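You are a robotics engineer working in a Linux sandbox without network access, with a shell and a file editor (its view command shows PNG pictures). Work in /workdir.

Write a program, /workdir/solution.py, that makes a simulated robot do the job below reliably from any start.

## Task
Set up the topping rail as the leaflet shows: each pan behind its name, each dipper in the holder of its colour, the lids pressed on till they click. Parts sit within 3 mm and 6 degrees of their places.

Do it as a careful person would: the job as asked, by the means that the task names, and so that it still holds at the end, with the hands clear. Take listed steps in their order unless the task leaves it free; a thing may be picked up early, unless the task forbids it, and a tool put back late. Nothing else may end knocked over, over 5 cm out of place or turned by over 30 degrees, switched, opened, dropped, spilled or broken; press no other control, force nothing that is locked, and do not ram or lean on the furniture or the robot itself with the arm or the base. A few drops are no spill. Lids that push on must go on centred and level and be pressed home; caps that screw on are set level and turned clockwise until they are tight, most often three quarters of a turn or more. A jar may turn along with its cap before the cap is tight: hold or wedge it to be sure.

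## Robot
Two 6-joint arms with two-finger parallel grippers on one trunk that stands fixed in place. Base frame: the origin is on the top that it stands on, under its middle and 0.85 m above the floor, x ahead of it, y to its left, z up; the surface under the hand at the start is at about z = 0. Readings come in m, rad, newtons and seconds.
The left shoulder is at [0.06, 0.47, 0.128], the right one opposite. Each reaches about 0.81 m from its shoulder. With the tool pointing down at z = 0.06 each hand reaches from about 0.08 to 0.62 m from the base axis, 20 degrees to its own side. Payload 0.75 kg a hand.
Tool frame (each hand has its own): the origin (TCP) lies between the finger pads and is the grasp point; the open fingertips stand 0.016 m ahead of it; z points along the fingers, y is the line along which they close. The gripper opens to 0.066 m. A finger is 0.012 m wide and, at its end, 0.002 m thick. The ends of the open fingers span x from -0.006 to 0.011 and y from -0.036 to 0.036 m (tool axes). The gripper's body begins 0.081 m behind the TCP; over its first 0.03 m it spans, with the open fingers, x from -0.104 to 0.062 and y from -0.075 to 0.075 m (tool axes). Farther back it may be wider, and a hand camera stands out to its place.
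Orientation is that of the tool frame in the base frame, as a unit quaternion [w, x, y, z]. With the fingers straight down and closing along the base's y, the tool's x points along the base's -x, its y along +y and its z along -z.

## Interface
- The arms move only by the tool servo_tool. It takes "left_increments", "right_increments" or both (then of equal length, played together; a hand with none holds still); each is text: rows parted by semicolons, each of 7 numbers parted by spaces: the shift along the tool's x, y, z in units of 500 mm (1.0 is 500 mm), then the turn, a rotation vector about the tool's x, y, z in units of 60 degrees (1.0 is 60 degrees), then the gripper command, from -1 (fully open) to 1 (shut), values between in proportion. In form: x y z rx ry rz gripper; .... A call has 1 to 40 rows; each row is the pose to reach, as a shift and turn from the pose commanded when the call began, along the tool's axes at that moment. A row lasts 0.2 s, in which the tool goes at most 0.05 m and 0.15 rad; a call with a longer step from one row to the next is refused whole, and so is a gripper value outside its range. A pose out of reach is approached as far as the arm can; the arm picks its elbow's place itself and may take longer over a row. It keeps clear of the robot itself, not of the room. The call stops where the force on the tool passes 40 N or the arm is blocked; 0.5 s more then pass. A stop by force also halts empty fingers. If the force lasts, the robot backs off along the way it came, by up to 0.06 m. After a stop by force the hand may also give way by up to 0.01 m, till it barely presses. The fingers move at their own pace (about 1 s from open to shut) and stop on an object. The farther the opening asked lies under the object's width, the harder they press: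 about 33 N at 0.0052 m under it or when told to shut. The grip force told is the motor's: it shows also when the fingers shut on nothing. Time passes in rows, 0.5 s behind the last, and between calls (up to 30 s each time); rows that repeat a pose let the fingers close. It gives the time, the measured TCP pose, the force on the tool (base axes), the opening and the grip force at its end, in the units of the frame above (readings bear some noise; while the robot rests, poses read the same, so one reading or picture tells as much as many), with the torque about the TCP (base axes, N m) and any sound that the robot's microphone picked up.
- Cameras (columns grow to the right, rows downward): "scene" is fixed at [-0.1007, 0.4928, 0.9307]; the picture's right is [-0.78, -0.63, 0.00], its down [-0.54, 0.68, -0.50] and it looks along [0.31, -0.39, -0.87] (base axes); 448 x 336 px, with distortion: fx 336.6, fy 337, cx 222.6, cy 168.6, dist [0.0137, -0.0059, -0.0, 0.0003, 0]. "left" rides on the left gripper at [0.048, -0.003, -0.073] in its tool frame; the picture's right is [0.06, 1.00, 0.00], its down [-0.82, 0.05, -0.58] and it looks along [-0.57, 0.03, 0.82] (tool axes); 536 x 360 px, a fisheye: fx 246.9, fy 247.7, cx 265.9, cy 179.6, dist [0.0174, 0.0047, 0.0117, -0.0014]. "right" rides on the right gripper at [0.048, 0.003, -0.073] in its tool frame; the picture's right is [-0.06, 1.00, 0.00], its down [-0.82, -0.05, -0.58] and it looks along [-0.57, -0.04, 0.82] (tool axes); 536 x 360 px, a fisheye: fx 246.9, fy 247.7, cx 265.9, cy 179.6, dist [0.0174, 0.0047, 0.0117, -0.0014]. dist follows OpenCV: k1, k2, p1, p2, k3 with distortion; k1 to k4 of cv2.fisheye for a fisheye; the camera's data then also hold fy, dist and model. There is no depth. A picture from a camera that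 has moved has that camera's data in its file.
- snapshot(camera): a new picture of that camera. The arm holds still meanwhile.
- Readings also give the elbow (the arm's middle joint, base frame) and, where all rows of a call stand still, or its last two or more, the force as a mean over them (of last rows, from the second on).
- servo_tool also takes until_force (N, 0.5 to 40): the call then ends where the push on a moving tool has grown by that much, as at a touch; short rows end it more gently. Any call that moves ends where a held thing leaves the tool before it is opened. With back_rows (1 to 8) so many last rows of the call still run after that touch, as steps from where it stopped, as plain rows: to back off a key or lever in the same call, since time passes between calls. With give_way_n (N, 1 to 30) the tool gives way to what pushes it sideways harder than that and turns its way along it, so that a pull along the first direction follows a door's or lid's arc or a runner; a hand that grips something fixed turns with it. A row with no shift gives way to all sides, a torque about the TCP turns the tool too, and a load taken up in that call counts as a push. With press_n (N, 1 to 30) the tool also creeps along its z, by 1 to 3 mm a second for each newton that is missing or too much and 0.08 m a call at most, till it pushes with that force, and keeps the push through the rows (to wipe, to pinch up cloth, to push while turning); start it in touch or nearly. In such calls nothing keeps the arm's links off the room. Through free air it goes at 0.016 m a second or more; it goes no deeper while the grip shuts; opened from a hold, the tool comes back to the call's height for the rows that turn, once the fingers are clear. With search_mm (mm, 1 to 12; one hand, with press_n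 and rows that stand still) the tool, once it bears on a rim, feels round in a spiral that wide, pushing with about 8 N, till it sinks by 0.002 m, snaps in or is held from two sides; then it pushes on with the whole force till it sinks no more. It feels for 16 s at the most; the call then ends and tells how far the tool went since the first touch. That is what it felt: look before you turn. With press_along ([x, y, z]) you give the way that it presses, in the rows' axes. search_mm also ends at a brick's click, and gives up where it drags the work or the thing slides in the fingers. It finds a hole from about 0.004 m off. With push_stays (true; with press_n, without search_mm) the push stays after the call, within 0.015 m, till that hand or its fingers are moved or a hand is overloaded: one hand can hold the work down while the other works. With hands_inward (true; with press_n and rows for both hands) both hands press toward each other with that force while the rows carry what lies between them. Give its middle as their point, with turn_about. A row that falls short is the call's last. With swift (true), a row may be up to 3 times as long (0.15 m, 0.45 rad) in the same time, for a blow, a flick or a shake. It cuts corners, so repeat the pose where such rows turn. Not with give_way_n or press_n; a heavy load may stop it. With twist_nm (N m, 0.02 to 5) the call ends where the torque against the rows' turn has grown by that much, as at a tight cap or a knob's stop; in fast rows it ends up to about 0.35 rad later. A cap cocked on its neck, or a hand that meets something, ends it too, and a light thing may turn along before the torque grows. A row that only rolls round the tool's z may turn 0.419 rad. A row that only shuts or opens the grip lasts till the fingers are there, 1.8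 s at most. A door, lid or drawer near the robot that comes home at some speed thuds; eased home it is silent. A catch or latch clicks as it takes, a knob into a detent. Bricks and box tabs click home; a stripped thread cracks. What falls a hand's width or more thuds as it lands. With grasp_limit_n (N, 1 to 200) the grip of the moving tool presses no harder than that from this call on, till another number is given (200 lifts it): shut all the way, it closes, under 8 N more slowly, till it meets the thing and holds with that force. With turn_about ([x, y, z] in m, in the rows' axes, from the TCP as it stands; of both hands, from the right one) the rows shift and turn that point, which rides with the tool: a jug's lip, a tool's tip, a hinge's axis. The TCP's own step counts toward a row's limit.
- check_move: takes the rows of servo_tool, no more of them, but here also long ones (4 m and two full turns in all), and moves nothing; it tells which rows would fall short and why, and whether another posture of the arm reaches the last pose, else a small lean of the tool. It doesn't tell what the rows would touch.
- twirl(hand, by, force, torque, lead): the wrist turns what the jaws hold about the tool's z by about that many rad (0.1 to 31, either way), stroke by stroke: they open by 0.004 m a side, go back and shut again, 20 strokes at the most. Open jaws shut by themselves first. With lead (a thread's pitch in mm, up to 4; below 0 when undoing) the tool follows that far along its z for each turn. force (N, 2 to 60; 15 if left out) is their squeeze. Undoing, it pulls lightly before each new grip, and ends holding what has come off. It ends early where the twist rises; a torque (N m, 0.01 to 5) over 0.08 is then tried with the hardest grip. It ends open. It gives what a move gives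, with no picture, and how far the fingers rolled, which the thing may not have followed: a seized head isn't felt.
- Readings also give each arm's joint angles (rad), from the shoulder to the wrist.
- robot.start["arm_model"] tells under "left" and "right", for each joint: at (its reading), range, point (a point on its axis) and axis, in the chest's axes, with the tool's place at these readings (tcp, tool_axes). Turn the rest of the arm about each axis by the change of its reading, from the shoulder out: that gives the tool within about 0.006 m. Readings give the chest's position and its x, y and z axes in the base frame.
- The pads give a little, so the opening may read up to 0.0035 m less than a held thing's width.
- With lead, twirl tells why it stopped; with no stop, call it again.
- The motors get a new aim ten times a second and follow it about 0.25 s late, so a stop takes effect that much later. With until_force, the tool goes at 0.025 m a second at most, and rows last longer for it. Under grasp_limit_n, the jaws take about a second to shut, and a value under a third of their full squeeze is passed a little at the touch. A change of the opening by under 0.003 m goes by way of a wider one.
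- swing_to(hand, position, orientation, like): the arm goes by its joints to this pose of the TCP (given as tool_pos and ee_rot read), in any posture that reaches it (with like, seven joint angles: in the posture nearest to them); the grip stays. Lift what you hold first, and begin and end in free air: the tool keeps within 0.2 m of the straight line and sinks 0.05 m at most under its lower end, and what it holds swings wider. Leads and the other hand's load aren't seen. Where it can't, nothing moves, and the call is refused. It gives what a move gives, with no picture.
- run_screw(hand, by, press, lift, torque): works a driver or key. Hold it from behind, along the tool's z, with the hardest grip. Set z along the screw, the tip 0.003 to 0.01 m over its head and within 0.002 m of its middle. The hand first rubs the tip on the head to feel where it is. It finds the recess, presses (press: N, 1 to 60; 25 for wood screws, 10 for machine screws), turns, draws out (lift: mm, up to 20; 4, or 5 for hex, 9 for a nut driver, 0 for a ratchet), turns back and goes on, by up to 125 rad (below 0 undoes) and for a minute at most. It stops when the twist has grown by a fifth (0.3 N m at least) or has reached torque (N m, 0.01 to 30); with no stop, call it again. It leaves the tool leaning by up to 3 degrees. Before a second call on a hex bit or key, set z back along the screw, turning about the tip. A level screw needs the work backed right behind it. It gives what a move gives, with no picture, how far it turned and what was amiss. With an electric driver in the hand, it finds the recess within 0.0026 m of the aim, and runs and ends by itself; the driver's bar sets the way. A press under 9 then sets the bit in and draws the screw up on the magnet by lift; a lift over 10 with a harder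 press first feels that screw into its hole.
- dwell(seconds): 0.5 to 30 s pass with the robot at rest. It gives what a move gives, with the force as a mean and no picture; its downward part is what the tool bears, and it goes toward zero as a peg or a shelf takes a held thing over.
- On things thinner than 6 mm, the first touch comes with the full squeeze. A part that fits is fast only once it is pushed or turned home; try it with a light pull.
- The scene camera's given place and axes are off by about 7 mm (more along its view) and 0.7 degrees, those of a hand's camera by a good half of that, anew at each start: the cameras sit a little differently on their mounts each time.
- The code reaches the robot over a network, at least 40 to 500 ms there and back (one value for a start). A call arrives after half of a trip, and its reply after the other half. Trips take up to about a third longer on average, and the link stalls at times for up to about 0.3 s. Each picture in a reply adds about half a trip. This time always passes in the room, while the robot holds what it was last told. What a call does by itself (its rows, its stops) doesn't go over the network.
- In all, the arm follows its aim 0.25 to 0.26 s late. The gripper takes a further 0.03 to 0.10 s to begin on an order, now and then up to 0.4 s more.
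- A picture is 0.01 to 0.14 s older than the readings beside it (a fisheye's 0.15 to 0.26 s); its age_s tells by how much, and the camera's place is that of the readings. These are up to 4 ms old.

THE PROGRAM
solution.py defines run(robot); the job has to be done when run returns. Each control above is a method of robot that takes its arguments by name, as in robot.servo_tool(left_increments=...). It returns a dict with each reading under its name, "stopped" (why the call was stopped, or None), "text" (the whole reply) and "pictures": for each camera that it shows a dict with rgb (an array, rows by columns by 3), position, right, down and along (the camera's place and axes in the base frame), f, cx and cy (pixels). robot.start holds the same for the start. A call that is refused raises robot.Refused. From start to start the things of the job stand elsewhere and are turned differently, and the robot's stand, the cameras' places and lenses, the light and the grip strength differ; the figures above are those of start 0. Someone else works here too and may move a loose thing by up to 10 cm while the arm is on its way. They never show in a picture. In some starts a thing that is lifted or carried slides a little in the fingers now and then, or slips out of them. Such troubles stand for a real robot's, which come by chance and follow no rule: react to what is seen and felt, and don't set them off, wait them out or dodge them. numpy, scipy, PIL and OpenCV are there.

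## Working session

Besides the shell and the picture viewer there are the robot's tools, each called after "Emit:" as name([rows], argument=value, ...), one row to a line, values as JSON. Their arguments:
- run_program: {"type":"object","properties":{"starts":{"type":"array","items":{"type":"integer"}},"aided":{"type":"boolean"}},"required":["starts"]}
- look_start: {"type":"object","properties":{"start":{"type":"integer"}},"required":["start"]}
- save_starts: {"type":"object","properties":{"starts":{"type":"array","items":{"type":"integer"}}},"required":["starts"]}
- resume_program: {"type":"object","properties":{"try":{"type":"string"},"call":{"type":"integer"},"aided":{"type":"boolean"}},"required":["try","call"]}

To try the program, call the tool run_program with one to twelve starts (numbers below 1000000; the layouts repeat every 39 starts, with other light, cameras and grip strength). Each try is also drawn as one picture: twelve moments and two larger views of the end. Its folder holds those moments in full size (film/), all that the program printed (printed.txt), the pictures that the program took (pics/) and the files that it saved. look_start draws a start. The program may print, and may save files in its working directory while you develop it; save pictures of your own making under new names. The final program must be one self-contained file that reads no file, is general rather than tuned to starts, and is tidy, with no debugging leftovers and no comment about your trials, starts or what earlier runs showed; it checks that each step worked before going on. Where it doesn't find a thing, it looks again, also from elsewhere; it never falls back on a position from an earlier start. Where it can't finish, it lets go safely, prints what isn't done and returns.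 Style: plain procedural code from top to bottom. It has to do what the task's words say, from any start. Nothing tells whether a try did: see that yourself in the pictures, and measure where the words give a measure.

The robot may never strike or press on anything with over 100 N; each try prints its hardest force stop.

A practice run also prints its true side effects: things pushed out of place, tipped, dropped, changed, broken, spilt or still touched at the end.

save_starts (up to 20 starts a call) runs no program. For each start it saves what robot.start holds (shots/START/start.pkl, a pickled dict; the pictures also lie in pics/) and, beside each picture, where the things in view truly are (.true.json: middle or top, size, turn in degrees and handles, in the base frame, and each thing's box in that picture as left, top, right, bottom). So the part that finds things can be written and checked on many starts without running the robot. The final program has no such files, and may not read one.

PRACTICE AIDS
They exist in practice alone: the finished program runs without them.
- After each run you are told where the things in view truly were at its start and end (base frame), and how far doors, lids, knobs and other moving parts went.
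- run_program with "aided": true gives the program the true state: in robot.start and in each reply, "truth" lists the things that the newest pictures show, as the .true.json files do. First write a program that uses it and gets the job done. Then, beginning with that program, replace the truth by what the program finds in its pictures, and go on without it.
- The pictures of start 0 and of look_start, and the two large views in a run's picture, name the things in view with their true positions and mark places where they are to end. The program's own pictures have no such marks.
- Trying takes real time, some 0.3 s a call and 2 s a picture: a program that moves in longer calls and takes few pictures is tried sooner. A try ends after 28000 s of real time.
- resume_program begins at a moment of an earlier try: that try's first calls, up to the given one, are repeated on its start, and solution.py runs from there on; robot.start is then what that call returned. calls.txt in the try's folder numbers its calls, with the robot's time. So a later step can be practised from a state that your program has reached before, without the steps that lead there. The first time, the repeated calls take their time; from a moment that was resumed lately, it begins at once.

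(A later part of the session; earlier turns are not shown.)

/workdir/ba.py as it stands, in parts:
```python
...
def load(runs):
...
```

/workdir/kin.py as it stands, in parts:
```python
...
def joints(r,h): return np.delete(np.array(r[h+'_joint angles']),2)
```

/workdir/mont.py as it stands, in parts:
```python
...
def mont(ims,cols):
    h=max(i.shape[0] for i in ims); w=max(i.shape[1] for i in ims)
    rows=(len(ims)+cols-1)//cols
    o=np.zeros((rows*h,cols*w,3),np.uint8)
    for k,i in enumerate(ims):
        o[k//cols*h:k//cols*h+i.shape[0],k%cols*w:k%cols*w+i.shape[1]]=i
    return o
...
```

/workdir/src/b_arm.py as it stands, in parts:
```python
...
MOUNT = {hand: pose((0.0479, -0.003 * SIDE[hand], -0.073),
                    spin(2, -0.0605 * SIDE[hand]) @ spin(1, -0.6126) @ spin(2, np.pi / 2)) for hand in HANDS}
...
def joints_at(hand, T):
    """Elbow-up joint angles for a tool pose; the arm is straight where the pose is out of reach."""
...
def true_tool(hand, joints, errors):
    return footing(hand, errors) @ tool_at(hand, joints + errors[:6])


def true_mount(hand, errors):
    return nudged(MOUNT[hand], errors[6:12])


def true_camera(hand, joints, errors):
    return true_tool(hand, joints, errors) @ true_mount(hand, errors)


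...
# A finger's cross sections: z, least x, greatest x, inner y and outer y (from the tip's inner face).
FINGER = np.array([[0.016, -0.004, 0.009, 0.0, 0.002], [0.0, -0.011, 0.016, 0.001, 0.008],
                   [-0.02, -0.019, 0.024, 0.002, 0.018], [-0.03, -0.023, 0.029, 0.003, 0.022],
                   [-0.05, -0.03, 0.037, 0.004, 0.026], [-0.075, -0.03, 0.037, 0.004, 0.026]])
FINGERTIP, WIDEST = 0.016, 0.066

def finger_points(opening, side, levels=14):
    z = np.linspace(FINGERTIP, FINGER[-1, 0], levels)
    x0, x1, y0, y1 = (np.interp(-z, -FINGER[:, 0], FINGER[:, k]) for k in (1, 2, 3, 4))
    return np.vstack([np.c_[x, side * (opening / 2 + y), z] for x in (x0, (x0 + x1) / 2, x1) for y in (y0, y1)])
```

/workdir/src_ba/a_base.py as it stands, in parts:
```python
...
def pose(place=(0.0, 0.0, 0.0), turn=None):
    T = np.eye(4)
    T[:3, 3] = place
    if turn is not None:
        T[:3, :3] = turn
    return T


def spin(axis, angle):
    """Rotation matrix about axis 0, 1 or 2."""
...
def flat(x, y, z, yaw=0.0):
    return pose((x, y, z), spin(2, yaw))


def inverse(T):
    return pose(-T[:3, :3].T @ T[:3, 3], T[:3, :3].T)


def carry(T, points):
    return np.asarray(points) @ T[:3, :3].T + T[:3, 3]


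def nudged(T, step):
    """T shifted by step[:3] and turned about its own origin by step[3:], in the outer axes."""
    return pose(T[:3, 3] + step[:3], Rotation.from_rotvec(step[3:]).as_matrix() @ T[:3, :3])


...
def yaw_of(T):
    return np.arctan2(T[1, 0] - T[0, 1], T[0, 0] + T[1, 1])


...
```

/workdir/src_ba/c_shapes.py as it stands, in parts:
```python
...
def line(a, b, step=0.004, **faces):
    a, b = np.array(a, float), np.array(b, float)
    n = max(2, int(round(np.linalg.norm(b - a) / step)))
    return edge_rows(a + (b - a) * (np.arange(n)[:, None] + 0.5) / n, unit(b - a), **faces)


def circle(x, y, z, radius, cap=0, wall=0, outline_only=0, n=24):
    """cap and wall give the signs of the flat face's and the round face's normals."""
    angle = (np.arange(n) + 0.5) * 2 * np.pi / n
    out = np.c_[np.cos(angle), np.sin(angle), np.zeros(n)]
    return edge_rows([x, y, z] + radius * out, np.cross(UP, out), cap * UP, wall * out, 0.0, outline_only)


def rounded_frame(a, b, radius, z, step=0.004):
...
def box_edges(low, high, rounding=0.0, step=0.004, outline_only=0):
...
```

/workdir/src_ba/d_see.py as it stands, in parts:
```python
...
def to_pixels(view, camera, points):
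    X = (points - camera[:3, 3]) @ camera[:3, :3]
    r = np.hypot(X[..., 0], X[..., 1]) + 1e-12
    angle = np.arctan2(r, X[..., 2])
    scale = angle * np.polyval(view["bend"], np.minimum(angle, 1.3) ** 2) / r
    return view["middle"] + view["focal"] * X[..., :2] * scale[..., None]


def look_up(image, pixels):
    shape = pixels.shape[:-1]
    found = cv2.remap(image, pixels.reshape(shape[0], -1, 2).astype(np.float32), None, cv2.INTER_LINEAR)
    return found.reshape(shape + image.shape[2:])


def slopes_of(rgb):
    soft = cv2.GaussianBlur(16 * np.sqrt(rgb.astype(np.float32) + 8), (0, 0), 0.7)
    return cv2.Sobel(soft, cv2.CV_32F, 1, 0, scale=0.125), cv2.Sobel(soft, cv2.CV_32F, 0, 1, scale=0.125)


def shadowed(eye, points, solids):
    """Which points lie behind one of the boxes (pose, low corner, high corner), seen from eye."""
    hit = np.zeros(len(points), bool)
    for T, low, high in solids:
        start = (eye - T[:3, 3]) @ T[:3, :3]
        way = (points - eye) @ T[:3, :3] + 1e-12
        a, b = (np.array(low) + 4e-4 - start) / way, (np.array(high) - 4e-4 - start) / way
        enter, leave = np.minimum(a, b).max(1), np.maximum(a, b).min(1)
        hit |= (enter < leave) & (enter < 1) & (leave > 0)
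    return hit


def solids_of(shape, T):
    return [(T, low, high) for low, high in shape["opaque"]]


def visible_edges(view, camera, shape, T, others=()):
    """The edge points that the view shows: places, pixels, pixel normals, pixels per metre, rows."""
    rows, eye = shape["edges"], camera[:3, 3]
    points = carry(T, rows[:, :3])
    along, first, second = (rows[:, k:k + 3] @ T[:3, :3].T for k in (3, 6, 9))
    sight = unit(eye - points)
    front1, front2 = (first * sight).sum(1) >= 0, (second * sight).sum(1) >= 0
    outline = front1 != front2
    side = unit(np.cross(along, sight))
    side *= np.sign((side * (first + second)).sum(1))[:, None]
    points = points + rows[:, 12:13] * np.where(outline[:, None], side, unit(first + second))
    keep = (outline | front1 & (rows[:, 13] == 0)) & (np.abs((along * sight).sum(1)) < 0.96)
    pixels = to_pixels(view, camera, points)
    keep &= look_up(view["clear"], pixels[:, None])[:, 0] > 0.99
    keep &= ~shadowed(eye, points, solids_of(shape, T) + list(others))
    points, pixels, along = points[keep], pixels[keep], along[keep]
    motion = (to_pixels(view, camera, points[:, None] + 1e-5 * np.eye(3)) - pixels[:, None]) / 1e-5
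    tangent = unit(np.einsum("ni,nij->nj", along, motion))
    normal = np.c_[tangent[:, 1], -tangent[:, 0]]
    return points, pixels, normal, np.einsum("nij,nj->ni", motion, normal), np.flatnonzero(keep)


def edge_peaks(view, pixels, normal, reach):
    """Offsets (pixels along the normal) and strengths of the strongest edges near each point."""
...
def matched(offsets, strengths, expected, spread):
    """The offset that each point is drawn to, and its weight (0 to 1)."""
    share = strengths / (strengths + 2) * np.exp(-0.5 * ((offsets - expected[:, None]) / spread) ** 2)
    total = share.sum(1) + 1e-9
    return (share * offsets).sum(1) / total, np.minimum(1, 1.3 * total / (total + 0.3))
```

View /workdir/v/a.png

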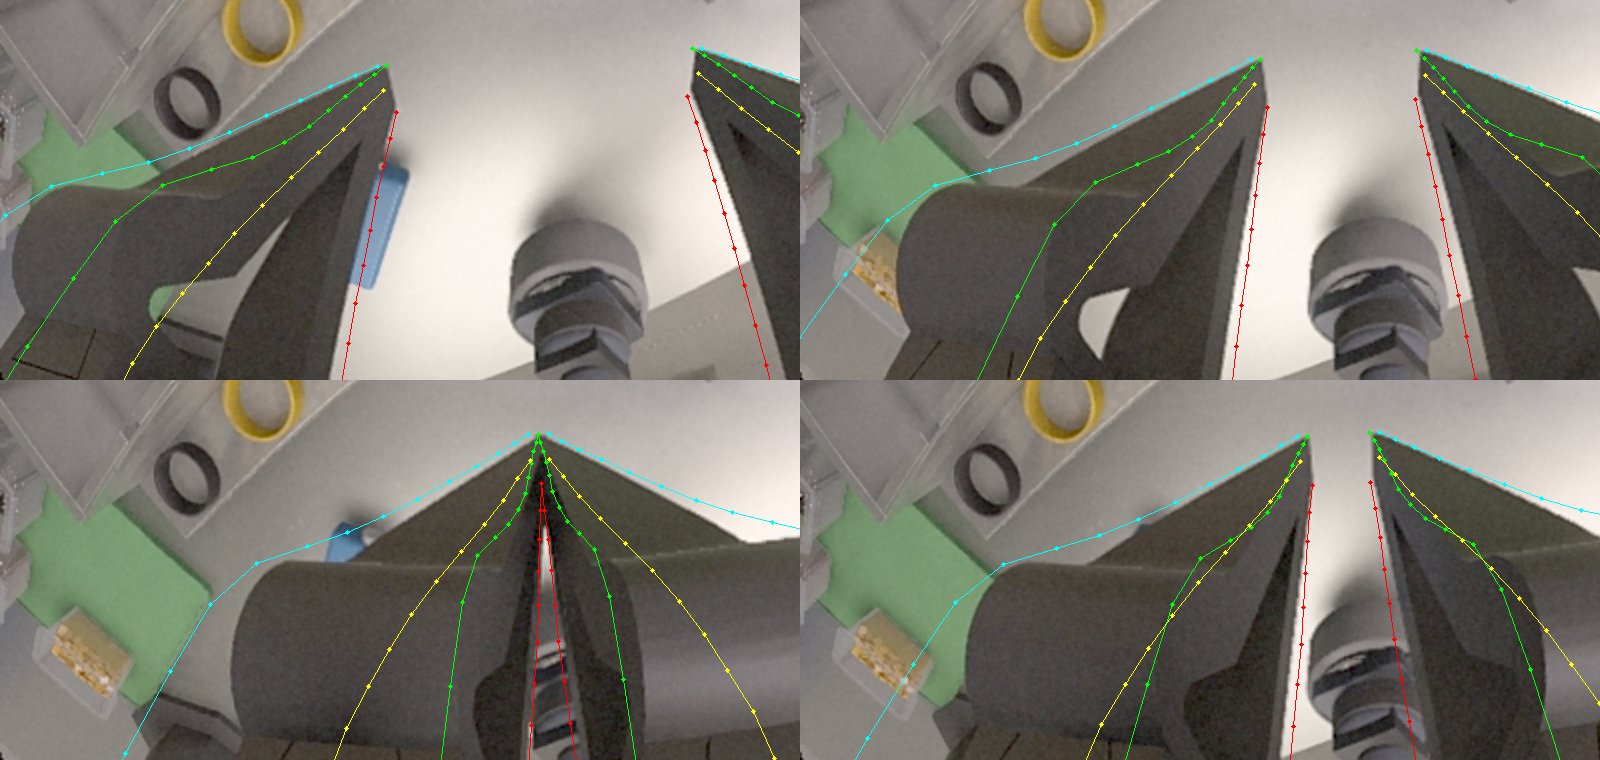

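```bash
cd /workdir && python3 - <<'EOF'
s=open('src/b_arm.py').read()
a=s.index('FINGER = np.array');b=s.index('FINGERTIP, WIDEST')
s=s[:a]+'''FINGER = np.array([[0.016, -0.0035, 0.0085, 0.0, 0.002], [0.0, -0.009, 0.012, 0.001, 0.008],
                   [-0.02, -0.016, 0.016, 0.002, 0.018], [-0.03, -0.02, 0.02, 0.003, 0.022],
                   [-0.05, -0.028, 0.029, 0.005, 0.026], [-0.075, -0.028, 0.029, 0.005, 0.026]])
'''+s[b:]
open('src/b_arm.py','w').write(s)
s=open('src/c_shapes.py').read()
s=s.rstrip()+'''


def patch(half_x, half_y, z, x=0.0, y=0.0, count=(4, 5)):
    u, v = np.meshgrid(np.linspace(-half_x, half_x, count[0]), np.linspace(-half_y, half_y, count[1]))
    return np.c_[x + u.ravel(), y + v.ravel(), np.full(u.size, z)]


def box(half_x, half_y, bottom, top, x=0.0, y=0.0):
    return np.array([x - half_x, y - half_y, bottom]), np.array([x + half_x, y + half_y, top])


# The rail's frame: x runs along it from the black holder to the red one, y from the holders to the well.
RIM, FLOOR, LEDGE, WELL_Y, HOLDER_Y, POCKET_X, POCKET_FLOOR = 0.085, 0.006, 0.022, 0.0273, -0.0602, 0.045, 0.071
SLOT_X = {"black": -0.09, "yellow": 0.0, "red": 0.09}
PACK_X = 0.0626
FLANGE, PLATE, GRIP_Y = 0.0525, 0.008, 0.0174


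def rail_shape():
    end, inner_end, wall, inner_wall, front = 0.1404, 0.1287, 0.0606, 0.0485, -0.0882
    rows = [line([-end, front, z], [end, front, z], 0.009) for z in (0, LEDGE)]
    rows.append(line([-end, WELL_Y + wall, 0], [end, WELL_Y + wall, 0], 0.012))
    for s in (-1, 1):
        outside, inside, lip = WELL_Y + s * wall, WELL_Y + s * inner_wall, WELL_Y + s * 0.0574
        rows += [line([-end, outside, RIM], [end, outside, RIM], 0.005),
                 line([-inner_end, inside, FLOOR], [inner_end, inside, FLOOR], 0.012),
                 line([s * end, WELL_Y - wall, RIM], [s * end, WELL_Y + wall, RIM], 0.005),
                 line([s * inner_end, WELL_Y - inner_wall, RIM], [s * inner_end, WELL_Y + inner_wall, RIM], 0.005),
                 line([s * inner_end, WELL_Y - inner_wall, FLOOR], [s * inner_end, WELL_Y + inner_wall, FLOOR], 0.01),
                 line([s * end, front, LEDGE], [s * end, WELL_Y - wall, LEDGE], 0.007),
                 line([s * end, front, 0], [s * end, WELL_Y + wall, 0], 0.012),
                 line([s * end, WELL_Y - wall, LEDGE], [s * end, WELL_Y - wall, RIM], 0.008),
                 line([s * end, WELL_Y + wall, 0], [s * end, WELL_Y + wall, RIM], 0.01)]
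        stops = [-inner_end, -POCKET_X - 0.0075, -POCKET_X + 0.0075, POCKET_X - 0.0075, POCKET_X + 0.0075, inner_end]
        for k in range(5):
            y = lip if k % 2 else inside
            rows.append(line([stops[k], y, RIM], [stops[k + 1], y, RIM], 0.005))
        rows += [line([x, inside, RIM], [x, lip, RIM], 0.003) for x in stops[1:5]]
    for x in SLOT_X.values():
        rows += [circle(x, HOLDER_Y, z, radius, cap, side, 1)
                 for z, cap in ((0.034, 1), (LEDGE, -1)) for radius, side in ((0.024, 1), (0.021, -1))]
    walls = [box(end, (wall - inner_wall) / 2, 0, RIM, y=WELL_Y + s * (wall + inner_wall) / 2) for s in (-1, 1)]
    walls += [box((end - inner_end) / 2, wall, 0, RIM, s * (end + inner_end) / 2, WELL_Y) for s in (-1, 1)]
    walls += [box(end, 0.0275, 0, LEDGE, y=-0.0607), box(end, wall, 0, FLOOR, y=WELL_Y)]
    return {"edges": np.vstack(rows), "opaque": walls, "solid": walls + [box(0.115, 0.024, 0, 0.034, y=HOLDER_Y)]}


def leaflet_shape():
    """An easel: the origin is the middle of the sheet's lower edge, and it leans back along y."""
    corners = np.array([[-0.21, 0.135, 0.265], [-0.21, 0, 0], [0.21, 0, 0], [0.21, 0.135, 0.265]])
    steps = [box(0.212, 0.1 - y / 2, 0, 0.02 + 1.97 * y, y=0.1 + y / 2) for y in np.arange(0, 0.13, 0.016)]
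    sheet = np.vstack([patch(0.2, 0, z, y=z / 1.97, count=(12, 1)) for z in (0.012, 0.055)])
    beside = np.vstack([patch(0.2, 0, 0.012, y=-0.02, count=(8, 1)), patch(0.228, 0.01, 0.012, count=(2, 4))])
    return {"edges": np.vstack([line(a, b, 0.008) for a, b in zip(corners, corners[1:])]), "opaque": steps[1:],
            "solid": steps, "marks": [("edge", line(corners[1], corners[2], 0.012), 0.6), ("paper", sheet, 0.6),
                                      ("paper", beside, -0.5)]}


def pack_shape():
    body, cap = box(0.0545, 0.0268, 0, 0.022), box(0.003, 0.006, 0.005, 0.017, 0.057)
    return {"edges": box_edges(*body, 0.004, outline_only=1), "opaque": [box(0.052, 0.024, 0.002, 0.02)],
            "solid": [body, cap],
            "marks": [("edge", rounded_frame(0.054, 0.026, 0.004, 0.019, 0.008), 0.3),
                      ("blue", patch(0.049, 0.022, 0.019, count=(7, 4)), 0.8),
                      ("blue", rounded_frame(0.066, 0.039, 0.01, 0.019, 0.02), -0.5)]}


def bar_shape():
    body = box(0.007, 0.057, 0, 0.014)
    sides = [np.vstack([line([x, -0.057, z], [x, 0.057, z], 0.008) for x in (-0.007, 0.007)]) for z in (0, 0.012)]
    ends = np.vstack([line([-0.006, y, 0.012], [0.006, y, 0.012]) for y in (-0.057, 0.057)])
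    beyond = np.vstack([line([x, s * 0.065, 0.012], [x, s * 0.085, 0.012], 0.007)
                        for x in (-0.007, 0.007) for s in (-1, 1)])
    middle = patch(0.002, 0.05, 0.012, count=(2, 6))
    return {"edges": box_edges(*body, 0.0002, 0.003), "opaque": [body], "solid": [body],
            "marks": [("edge", sides[0], 0.4), ("edge", sides[1], 0.8), ("edge", ends, 0.3), ("edge", beyond, -0.5),
                      ("green", middle, -0.5), ("blue", middle, -0.5)]}


def pan_shape(colour):
    flange, food = (0.0443, 0.0543, 0.014, FLANGE), (0.0314, 0.0414, 0.0065, 0.03)
    return {"edges": np.vstack([rounded_frame(*flange), rounded_frame(*food)]),
            "opaque": [box(0.029, 0.039, 0.003, 0.026)], "solid": [box(0.0443, 0.0543, 0, 0.053)],
            "marks": [("edge", rounded_frame(*flange, 0.01), 0.4), ("edge", rounded_frame(*food, 0.01), 0.3),
                      (colour, patch(0.026, 0.036, 0.03, count=(5, 6)), 0.8),
                      (colour, rounded_frame(0.046, 0.056, 0.01, 0.03, 0.02), -0.6)]}


def lid_shape():
    plate, plug, handle = (0.0441, 0.0541, 0.014), (0.0339, 0.0439, 0.008), box(0.0064, 0.0193, PLATE, 0.0273)
    rows = [rounded_frame(*plate, PLATE), rounded_frame(*plug, 0.0058), box_edges(*handle, 0.0003, 0.003)]
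    return {"edges": np.vstack(rows), "opaque": [handle], "solid": [box(0.0441, 0.0541, 0, PLATE + 0.001), handle],
            "marks": [("edge", rounded_frame(*plate, PLATE, 0.01), 0.6), ("edge", rounded_frame(*plug, PLATE, 0.01), 0.3),
                      ("edge", rounded_frame(0.0065, 0.0195, 0.001, 0.027, 0.006), 0.3),
                      ("white", patch(0.003, 0.016, 0.027, count=(2, 6)), 0.3),
                      ("white", rounded_frame(0.022, 0.034, 0.005, 0.027, 0.015), -0.2)]}


def dipper_shape(colour):
    grip = box(0.0076, 0.005, 0.0712, 0.1153, y=GRIP_Y)
    rows = [circle(0, 0, 0.0297, 0.0183, 1, 1), circle(0, 0, 0.0005, 0.0188, -1, 1, 1), box_edges(*grip, 0.0022, 0.003, 1)]
    rows += [line([x, GRIP_Y, 0.035], [x, GRIP_Y, 0.068]) for x in (-0.0064, 0.0064)]
    heights = (0.085, 0.105)
    on_grip = np.vstack([patch(0.003, 0.001, z, y=GRIP_Y, count=(3, 2)) for z in heights])
    around = np.vstack([circle(0, GRIP_Y, z, 0.025, n=8) for z in heights])
    return {"edges": np.vstack(rows), "opaque": [box(0.006, 0.004, 0.073, 0.113, y=GRIP_Y), box(0.013, 0.013, 0, 0.027)],
            "solid": [box(0.019, 0.019, 0, 0.03), box(0.0076, 0.005, 0.03, 0.1153, y=GRIP_Y)],
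            "marks": [("edge", circle(0, 0, 0.03, 0.0183), 0.8), (colour, on_grip, 0.7), (colour, around, -0.4)]}


SHAPES = {("rail", None): rail_shape(), ("leaflet", None): leaflet_shape(), ("pack", None): pack_shape(),
          ("bar", None): bar_shape(), ("lid", None): lid_shape(),
          **{("pan", colour): pan_shape(colour) for colour in SLOT_X},
          **{("dipper", colour): dipper_shape(colour) for colour in SLOT_X}}


'''
open('src/c_shapes.py','w').write(s)
s=open('src/d_see.py').read()
a=s.index('def slopes_of');b=s.index('def shadowed')
s=s[:a]+'''def soft_step(values, low, high):
    return np.clip((values - low) / (high - low), 0, 1)


def colour_maps(rgb):
    """How well each pixel fits each colour, from 0 to 1."""
    r, g, b = cv2.split(cv2.GaussianBlur(rgb.astype(np.float32), (0, 0), 1.0))
    light = (r + g + b) / 3
    total = 3 * light + 15
    red = soft_step((r - g - np.abs(g - b)) / total, 0.02, 0.09)
    plain = 1 - soft_step(np.ptp([r, g, b], axis=0) / total, 0.07, 0.12)
    return {"red": red, "yellow": soft_step((g - b - 2 * np.maximum(g - r, 0)) / total, 0.07, 0.15) * (1 - red),
            "blue": soft_step((b - r) / total, 0.12, 0.22), "green": soft_step((g - np.maximum(r, b)) / total, 0.03, 0.08),
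            "black": soft_step(-light, -52, -32) * (1 - red), "white": soft_step(light, 110, 160) * plain,
            "paper": soft_step(light, 95, 130) * soft_step((r - b) / total, -0.02, 0.0)}


def make_view(picture, hand, opening, errors):
    """A hand camera's picture with its lens, the motors' angles, its slopes and the part clear of the fingers."""
    left, _, right = np.linalg.svd(np.c_[picture["right"], picture["down"], picture["along"]])
    rgb = np.asarray(picture["rgb"])
    view = {"hand": hand, "joints": joints_at(hand, pose(picture["position"], left @ right) @ inverse(MOUNT[hand])),
            "bend": np.r_[picture["dist"][::-1], 1], "middle": np.array([picture["cx"], picture["cy"]]),
            "focal": np.array([picture["f"], picture["fy"]]), "rgb": rgb}
    rows, columns = np.indices(rgb.shape[:2])
    hidden = (np.hypot(columns - picture["cx"], rows - picture["cy"]) > 1.1 * picture["f"]).astype(np.uint8)
    for side in (-1, 1):
        outline = to_pixels(view, true_mount(hand, errors), finger_points(opening, side))
        cv2.fillConvexPoly(hidden, cv2.convexHull(np.round(outline).astype(np.int32)), 1)
    view["clear"] = 1 - cv2.dilate(hidden, np.ones((7, 7), np.uint8)).astype(np.float32)
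    view["soft"] = cv2.GaussianBlur(16 * np.sqrt(rgb.astype(np.float32) + 8), (0, 0), 0.7)
    view["slopes"] = [cv2.Sobel(view["soft"], cv2.CV_32F, 1 - k, k, scale=0.125) for k in (0, 1)]
    view["grain"] = 0.5 * np.median(np.sqrt((view["slopes"][0] ** 2).mean(2))[view["clear"] > 0])
    view["camera"] = true_camera(hand, view["joints"], errors)
    return view


'''+s[b:]
s=s.replace('def visible_edges(view, camera, shape, T, others=()):','def visible_edges(view, shape, T, others):').replace('''    rows, eye = shape["edges"], camera[:3, 3]
''','''    rows, camera, eye = shape["edges"], view["camera"], view["camera"][:3, 3]
''').replace('''"""The edge points that the view shows: places, pixels, pixel normals, pixels per metre, rows."""''','''"""The edge points that a view shows: places, pixels, pixel normals, and pixels moved per step of T."""''').replace('''    return points, pixels, normal, np.einsum("nij,nj->ni", motion, normal), np.flatnonzero(keep)
''','''    gain = np.einsum("nij,nj->ni", motion, normal)
    return points, pixels, normal, np.c_[gain, np.cross(points - T[:3, 3], gain)]
''').replace('list(others)','others')
s=s.rstrip()+'''


def spread_of(across, up, tilt, yaw):
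    """Covariance of a pose's step, from its deviations in m and degrees."""
    return np.diag(np.r_[across, across, up, np.radians([tilt, tilt, yaw])] ** 2)


def likely_poses(views, shape, T, spread, others):
    """A few poses, drawn at random about T, at which many of the shape's edges meet edges of the pictures."""
    draws = np.random.default_rng(0).standard_normal((2000, 6)) * np.linspace(0, 1.5, 2000)[:, None] ** 0.5
    steps, merit = draws @ np.linalg.cholesky(spread).T, 0.0
    turns, count = Rotation.from_rotvec(steps[:, 3:]).as_matrix(), 0
    for view in views:
        points, _, normal, _ = visible_edges(view, shape, T, others)
        if len(points) < 8:
            continue
        pick = slice(None, None, 1 + len(points) * len(views) // 200)
        moved = (points[pick] - T[:3, 3]) @ turns.transpose(0, 2, 1) + T[:3, 3] + steps[:, None, :3]
        pixels = to_pixels(view, view["camera"], moved)
        slope = sum(look_up(cv2.GaussianBlur(view["slopes"][k], (0, 0), 2.0), pixels) * normal[pick, k, None]
                    for k in (0, 1))
        slope = np.sqrt((slope ** 2).mean(2))
        merit = merit + (slope / (slope + 1.5) * look_up(view["clear"], pixels)).sum(1)
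        count += pixels.shape[1]
    best = np.argsort(-merit / max(count, 1) + 0.002 * (draws ** 2).sum(1))[:4]
    return [nudged(T, steps[k]) for k in best]


def snap_to_edges(views, shape, T, prior, spread, others, widths):
    """Draws T onto the pictures' edges. Gives the pose, its information matrix and the share of matched points."""
    stiffness, information, share = np.linalg.inv(spread), np.zeros((6, 6)), 0.0
    for width in widths:
        found = []
        for view in views:
            _, pixels, normal, gain = visible_edges(view, shape, T, others)
            if len(pixels) >= 8:
                found.append((gain,) + edge_peaks(view, pixels, normal, int(2.5 * width + 2)))
        if not found:
            return T, np.zeros((6, 6)), 0.0
        gain, offsets, strengths = (np.vstack(column) for column in zip(*found))
        step, pull, trust = np.zeros(6), stiffness @ gap(prior, T), 0.3 / width ** 2
        for _ in range(5):
            offset, weight = matched(offsets, strengths, gain @ step, width)
            information = trust * gain.T @ (gain * weight[:, None])
            step = np.linalg.solve(information + stiffness, trust * gain.T @ (weight * offset) + pull)
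        T, share = nudged(T, step), weight.sum() / (len(weight) + 5)
    return T, information, share


def fit(views, shape, T, spread, others=()):
    """The pose near T (within spread) at which the shape best fits the views, as snap_to_edges gives it."""
    others, tries = list(others), []
    for start in [T] + likely_poses(views, shape, T, spread, others):
        found, _, share = snap_to_edges(views, shape, start, T, spread, others, (3.0, 2.0, 1.3))
        step = gap(found, T)
        tries.append((share - 0.003 * step @ np.linalg.solve(spread, step), found))
    return snap_to_edges(views, shape, max(tries, key=lambda t: t[0])[1], T, spread, others, (1.3, 1.0, 1.0))


'''
open('src/d_see.py','w').write(s)
EOF
cat > src/e_find.py <<'EOF'
# ---------------------------------------------------------------- finding things from above
# Pictures are laid onto level planes over the counter; a shape's marks are then slid over these maps.

CELL, DIRECTIONS, MARGIN = 0.002, 12, 125
MAP_X, MAP_Y = np.arange(-0.06, 0.72, CELL), np.arange(-0.76, 0.66, CELL)


def edge_layers(image, grain):
    """Edge strength (0 to 1) of a map for each direction of the edge."""
    dx, dy = (cv2.Sobel(image, cv2.CV_32F, k, 1 - k, scale=0.125) for k in (0, 1))
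    xx, xy, yy = (cv2.blur((a * b).mean(2), (3, 3)) for a, b in ((dx, dx), (dx, dy), (dy, dy)))
    angle = (np.arange(DIRECTIONS, dtype=np.float32) * np.pi / DIRECTIONS)[:, None, None]
    across = np.sqrt(np.abs(xx * np.sin(angle) ** 2 - xy * np.sin(2 * angle) + yy * np.cos(angle) ** 2))
    strength = np.maximum(across - 1.5 * np.roll(across, DIRECTIONS // 2, 0) - 0.5 * grain, 0)
    return strength / (strength + 1.0)


def map_of(views, name, z, others):
    """The mean of the views' edges or of one colour, laid onto the plane at height z."""
    total = np.zeros((DIRECTIONS if name == "edge" else 1, len(MAP_X), len(MAP_Y)), np.float32)
    weights = np.full(total.shape[1:], 0.03, np.float32)
    for view in views:
        eye = view["camera"][:3, 3]
        window = tuple(slice(*np.searchsorted(axis, [at - 0.3, at + 0.3])) for axis, at in zip((MAP_X, MAP_Y), eye))
        points = np.stack(np.broadcast_arrays(MAP_X[window[0], None], MAP_Y[window[1]], z), -1)
        pixels, few = to_pixels(view, view["camera"], points), points[::4, ::4]
        open_to_view = ~shadowed(eye, few.reshape(-1, 3), others).reshape(few.shape[:2])
        weight = look_up(view["clear"], pixels) * cv2.resize(open_to_view.astype(np.float32), points.shape[1::-1])
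        weight = cv2.erode(weight, np.ones((3, 3))) * ((eye[2] - z) / np.linalg.norm(points - eye, axis=2)) ** 6
        if name == "edge":
            layers = edge_layers(look_up(view["soft"], pixels), view["grain"])
        else:
            layers = look_up(colour_maps(view["rgb"])[name], pixels)
        total[(slice(None),) + window] += layers * weight
        weights[window] += weight
    layers = [cv2.GaussianBlur(layer / weights, (0, 0), 0.7) for layer in total]
    return np.pad(layers, ((0, 0), (MARGIN, MARGIN), (MARGIN, MARGIN)))


def candidates(views, marks, others, maps, count, apart=0.03):
    """The best places for a set of marks, as (merit, pose), best first. maps keeps the maps made so far."""
    best = np.full((len(MAP_X), len(MAP_Y)), -1, np.float32)
    best_yaw = np.zeros_like(best)
    for yaw in np.radians(np.arange(0, 360, 4)):
        merit, turn = np.zeros_like(best), spin(2, yaw)
        for name, rows, weight in marks:
            part = np.zeros_like(best)
            for row in rows:
                key = (name, round(row[2], 3))
                if key not in maps:
                    maps[key] = map_of(views, name, key[1] + 0.003, others)
                i, j = MARGIN + np.round((turn @ row[:3])[:2] / CELL).astype(int)
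                layer = round((yaw + np.arctan2(row[4], row[3])) / np.pi * DIRECTIONS) % DIRECTIONS if name == "edge" else 0
                part += maps[key][layer, i:i + len(MAP_X), j:j + len(MAP_Y)]
            merit += part * np.float32(weight / len(rows))
        best_yaw[merit > best] = yaw
        best = np.maximum(best, merit)
    found = []
    for _ in range(count):
        i, j = np.unravel_index(best.argmax(), best.shape)
        found.append((best[i, j], flat(MAP_X[i], MAP_Y[j], 0.003, best_yaw[i, j])))
        best[np.hypot(MAP_X[:, None] - MAP_X[i], MAP_Y - MAP_Y[j]) < apart] = -1
    return found


EOF
cat > lib.py <<'EOF'
import pickle,glob,time,sys
import kin,data,ba
from mont import mont
for f in sorted(glob.glob('src/*.py')): exec(compile(open(f).read(),f,'exec'))
np.set_printoptions(precision=2,suppress=True,linewidth=200)
def key_of(t):
    n=t['name']
    if 'pitcher' in n or 'tray' in n: return None
    if 'leaflet' in n: return ('leaflet',None)
    if 'lid' in n: return ('lid',None)
    if 'pan' in n: return ('pan',{'t':'black','m':'yellow','r':'red'}[n[0]])
    return ({'topping rail':'rail','ice pack':'pack','support bar':'bar','dipper':'dipper'}[n],None)
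def truth_pose(t):
    T=flat(t['centre'][0],t['centre'][1],t['foot_top_z'][0],np.radians(t['yaw']));return T@pose({'pack':(-.003,0,0),'dipper':(0,-.002,0),'leaflet':(0,-.0965,0)}.get(key_of(t)[0],(0,0,0)))
def truths(V):
    O=[]
    for v in V:
        for t in v['truth'] or []:
            if key_of(t) and all(np.linalg.norm(truth_pose(t)[:3,3]-o[1][:3,3])>.005 for o in O): O.append((key_of(t),truth_pose(t)))
    return O
def draw(view,items,scale=2,others=()):
    im=cv2.resize(np.uint8((view['rgb'][...,::-1]/255.)**.7*255),None,fx=scale,fy=scale,interpolation=cv2.INTER_CUBIC)
    for (shape,T),c in zip(items,[(0,255,0),(0,0,255),(255,255,0),(255,0,255)]*9):
        for a in visible_edges(view,shape,T,list(others))[1]: cv2.circle(im,tuple(np.int32(np.round((a+.5)*scale-.5))),1,c,-1)
    return im
EOF
cat > t.py <<'EOF'
from lib import *
E=pickle.load(open('errs.pkl','rb'))
for s in map(int,sys.argv[1:]):
    V=data.views(f'007_start{s}');O=truths(V);t=time.time()
    views=[make_view(v['pic'],v['cam'],v['w'],E[s,v['cam']]) for v in V if v['tag']=='scan'];rail=[T for k,T in O if k[0]=='rail'][0];others=solids_of(SHAPES['rail',None],rail);maps={}
    for k,sh in SHAPES.items():
        if 'marks' not in sh: continue
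        out=[]
        for m,T in candidates(views,sh['marks'],others,maps,{'bar':7,'lid':5,'pack':3}.get(k[0],2)):
            d,G=min([(np.linalg.norm(G[:2,3]-T[:2,3]),G) for kk,G in O if kk[0]==k[0]],key=lambda a:a[0])
            out.append('%.2f[%s]'%(m,'%dmm %d'%(d*1e3,(np.degrees(yaw_of(T)-yaw_of(G))+90)%180-90) if d<.03 else 'X %d %d'%tuple(T[:2,3]*1e3)))
        print(s,k,*out)
    print(time.time()-t)
EOF
python3 t.py 40 & python3 t.py 60 > /tmp/o; wait; cat /tmp/o
```

```text
Traceback (most recent call last):
  File "/workdir/t.py", line 4, in <module>
    V=data.views(f'007_start{s}');O=truths(V);t=time.time()
                                    ~~~~~~^^^
  File "/workdir/lib.py", line 19, in truths
    if key_of(t) and all(np.linalg.norm(truth_pose(t)[:3,3]-o[1][:3,3])>.005 for o in O): O.append((key_of(t),truth_pose(t)))
       ~~~~~~^^^
  File "/workdir/lib.py", line 12, in key_of
    return ({'topping rail':'rail','ice pack':'pack','support bar':'bar','dipper':'dipper'}[n],None)
            ~~~~~~~~~~~~~~~~~~~~~~~~~~~~~~~~~~~~~~~~~~~~~~~~~~~~~~~~~~~~~~~~~~~~~~~~~~~~~~~^^^
KeyError: 'middle bench drawer'
Traceback (most recent call last):
  File "/workdir/t.py", line 4, in <module>
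    V=data.views(f'007_start{s}');O=truths(V);t=time.time()
                                    ~~~~~~^^^
  File "/workdir/lib.py", line 19, in truths
    if key_of(t) and all(np.linalg.norm(truth_pose(t)[:3,3]-o[1][:3,3])>.005 for o in O): O.append((key_of(t),truth_pose(t)))
       ~~~~~~^^^
  File "/workdir/lib.py", line 12, in key_of
    return ({'topping rail':'rail','ice pack':'pack','support bar':'bar','dipper':'dipper'}[n],None)
            ~~~~~~~~~~~~~~~~~~~~~~~~~~~~~~~~~~~~~~~~~~~~~~~~~~~~~~~~~~~~~~~~~~~~~~~~~~~~~~~^^^
KeyError: 'middle bench drawer'
```

```bash
cd /workdir && sed -i "s/if 'pitcher' in n or 'tray' in n: return None/if 'pitcher' in n or not any(k in n for k in ('rail','pan','ice pack','support bar','dipper')): return None/" lib.py; export OMP_NUM_THREADS=1 OPENBLAS_NUM_THREADS=1; python3 t.py 40 & python3 t.py 60 > /tmp/o; wait; cat /tmp/o
```

```text
40 ('leaflet', None) 0.70[1mm 1] 0.61[29mm 1]
40 ('pack', None) 1.02[1mm 0] 0.99[0mm 0] 0.65[X 272 182]
40 ('bar', None) 1.05[0mm 2] 1.05[0mm -1] 0.86[X 152 -531] 0.85[X 244 -439] 0.80[X 448 -263] 0.80[X 316 -423] 0.79[X 560 -165]
40 ('lid', None) 1.15[0mm -1] 1.13[1mm 0] 1.04[1mm 0] 0.53[X 542 4] 0.51[X 406 328]
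40 ('pan', 'black') 1.11[2mm 1] 0.75[X -11 0]
40 ('pan', 'yellow') 1.08[1mm -1] 0.74[X 576 -579]
40 ('pan', 'red') 1.20[2mm 0] 0.60[X 426 330]
40 ('dipper', 'black') 1.12[0mm 7] 1.12[X 418 82]
40 ('dipper', 'yellow') 1.18[0mm 7] 0.92[X 328 84]
40 ('dipper', 'red') 1.18[1mm -7] 0.87[X 242 88]
22.286686182022095
60 ('leaflet', None) 0.92[2mm 0] 0.76[27mm 0]
60 ('pack', None) 1.02[0mm 0] 0.99[0mm 0] 0.66[X 280 280]
60 ('bar', None) 0.80[1mm 2] 0.78[X 624 -169] 0.77[1mm 0] 0.76[X 592 -163] 0.76[X 438 -321] 0.75[X 158 -529] 0.75[X 434 -271]
60 ('lid', None) 1.11[0mm 1] 1.09[0mm 0] 1.08[1mm 1] 0.55[29mm -28] 0.53[X 408 266]
60 ('pan', 'black') 0.94[0mm -1] 0.73[X -13 2]
60 ('pan', 'yellow') 1.13[4mm -1] 0.59[26mm 2]
60 ('pan', 'red') 1.15[3mm -1] 0.67[1mm 2]
60 ('dipper', 'black') 1.04[2mm 5] 0.83[X 266 140]
60 ('dipper', 'yellow') 1.22[0mm -5] 0.82[X 254 466]
60 ('dipper', 'red') 1.16[0mm 5] 0.86[X 260 -39]
20.83957004547119
```

```bash
cd /workdir && df -h . | tail -1 && cat > t.py <<'EOF'
from lib import *
E=pickle.load(open('errs.pkl','rb'));V=data.views('006_start0');ims=[]
B=[box(.015,.075,-.100,-.079),box(.022,.035,-.15,-.095,-.012),box(.022,.022,-.135,-.088,-.083),box(.014,.014,-.10,-.07,.05),box(.025,.025,-.2,-.15)]
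for v in V[36:40]:
    w=make_view(v['pic'],'left',.066,E[0,'left']);T=true_tool('right',kin.joints(v['last'],'right'),E[0,'right'])
    c=to_pixels(w,w['camera'],carry(T,[0,0,-.09]));S=3.2;x0,y0=np.int32(np.clip(c-[135,130],0,[266,120]))
    im=cv2.resize(np.uint8((w['rgb'][y0:y0+240,x0:x0+270,::-1]/255.)**.45*255),None,fx=S,fy=S,interpolation=cv2.INTER_CUBIC)
    for b,col in zip(B,[(0,255,0),(0,0,255),(255,255,0),(255,0,255),(0,255,255)]):
        for a in to_pixels(w,w['camera'],carry(T,box_edges(*b,0,.002)[:,:3])): cv2.circle(im,tuple(np.int32((a-[x0,y0]+.5)*S)),1,col,-1)
    for s in (-1,1):
        for a in to_pixels(w,w['camera'],carry(T,finger_points(.066,s))): cv2.circle(im,tuple(np.int32((a-[x0,y0]+.5)*S)),1,(255,255,255),-1)
    ims.append(im)
cv2.imwrite('v/a.png',mont(ims,2))
EOF
python3 t.py
```

```text
/dev/vda        252G  2.8G   79G   4% /
```

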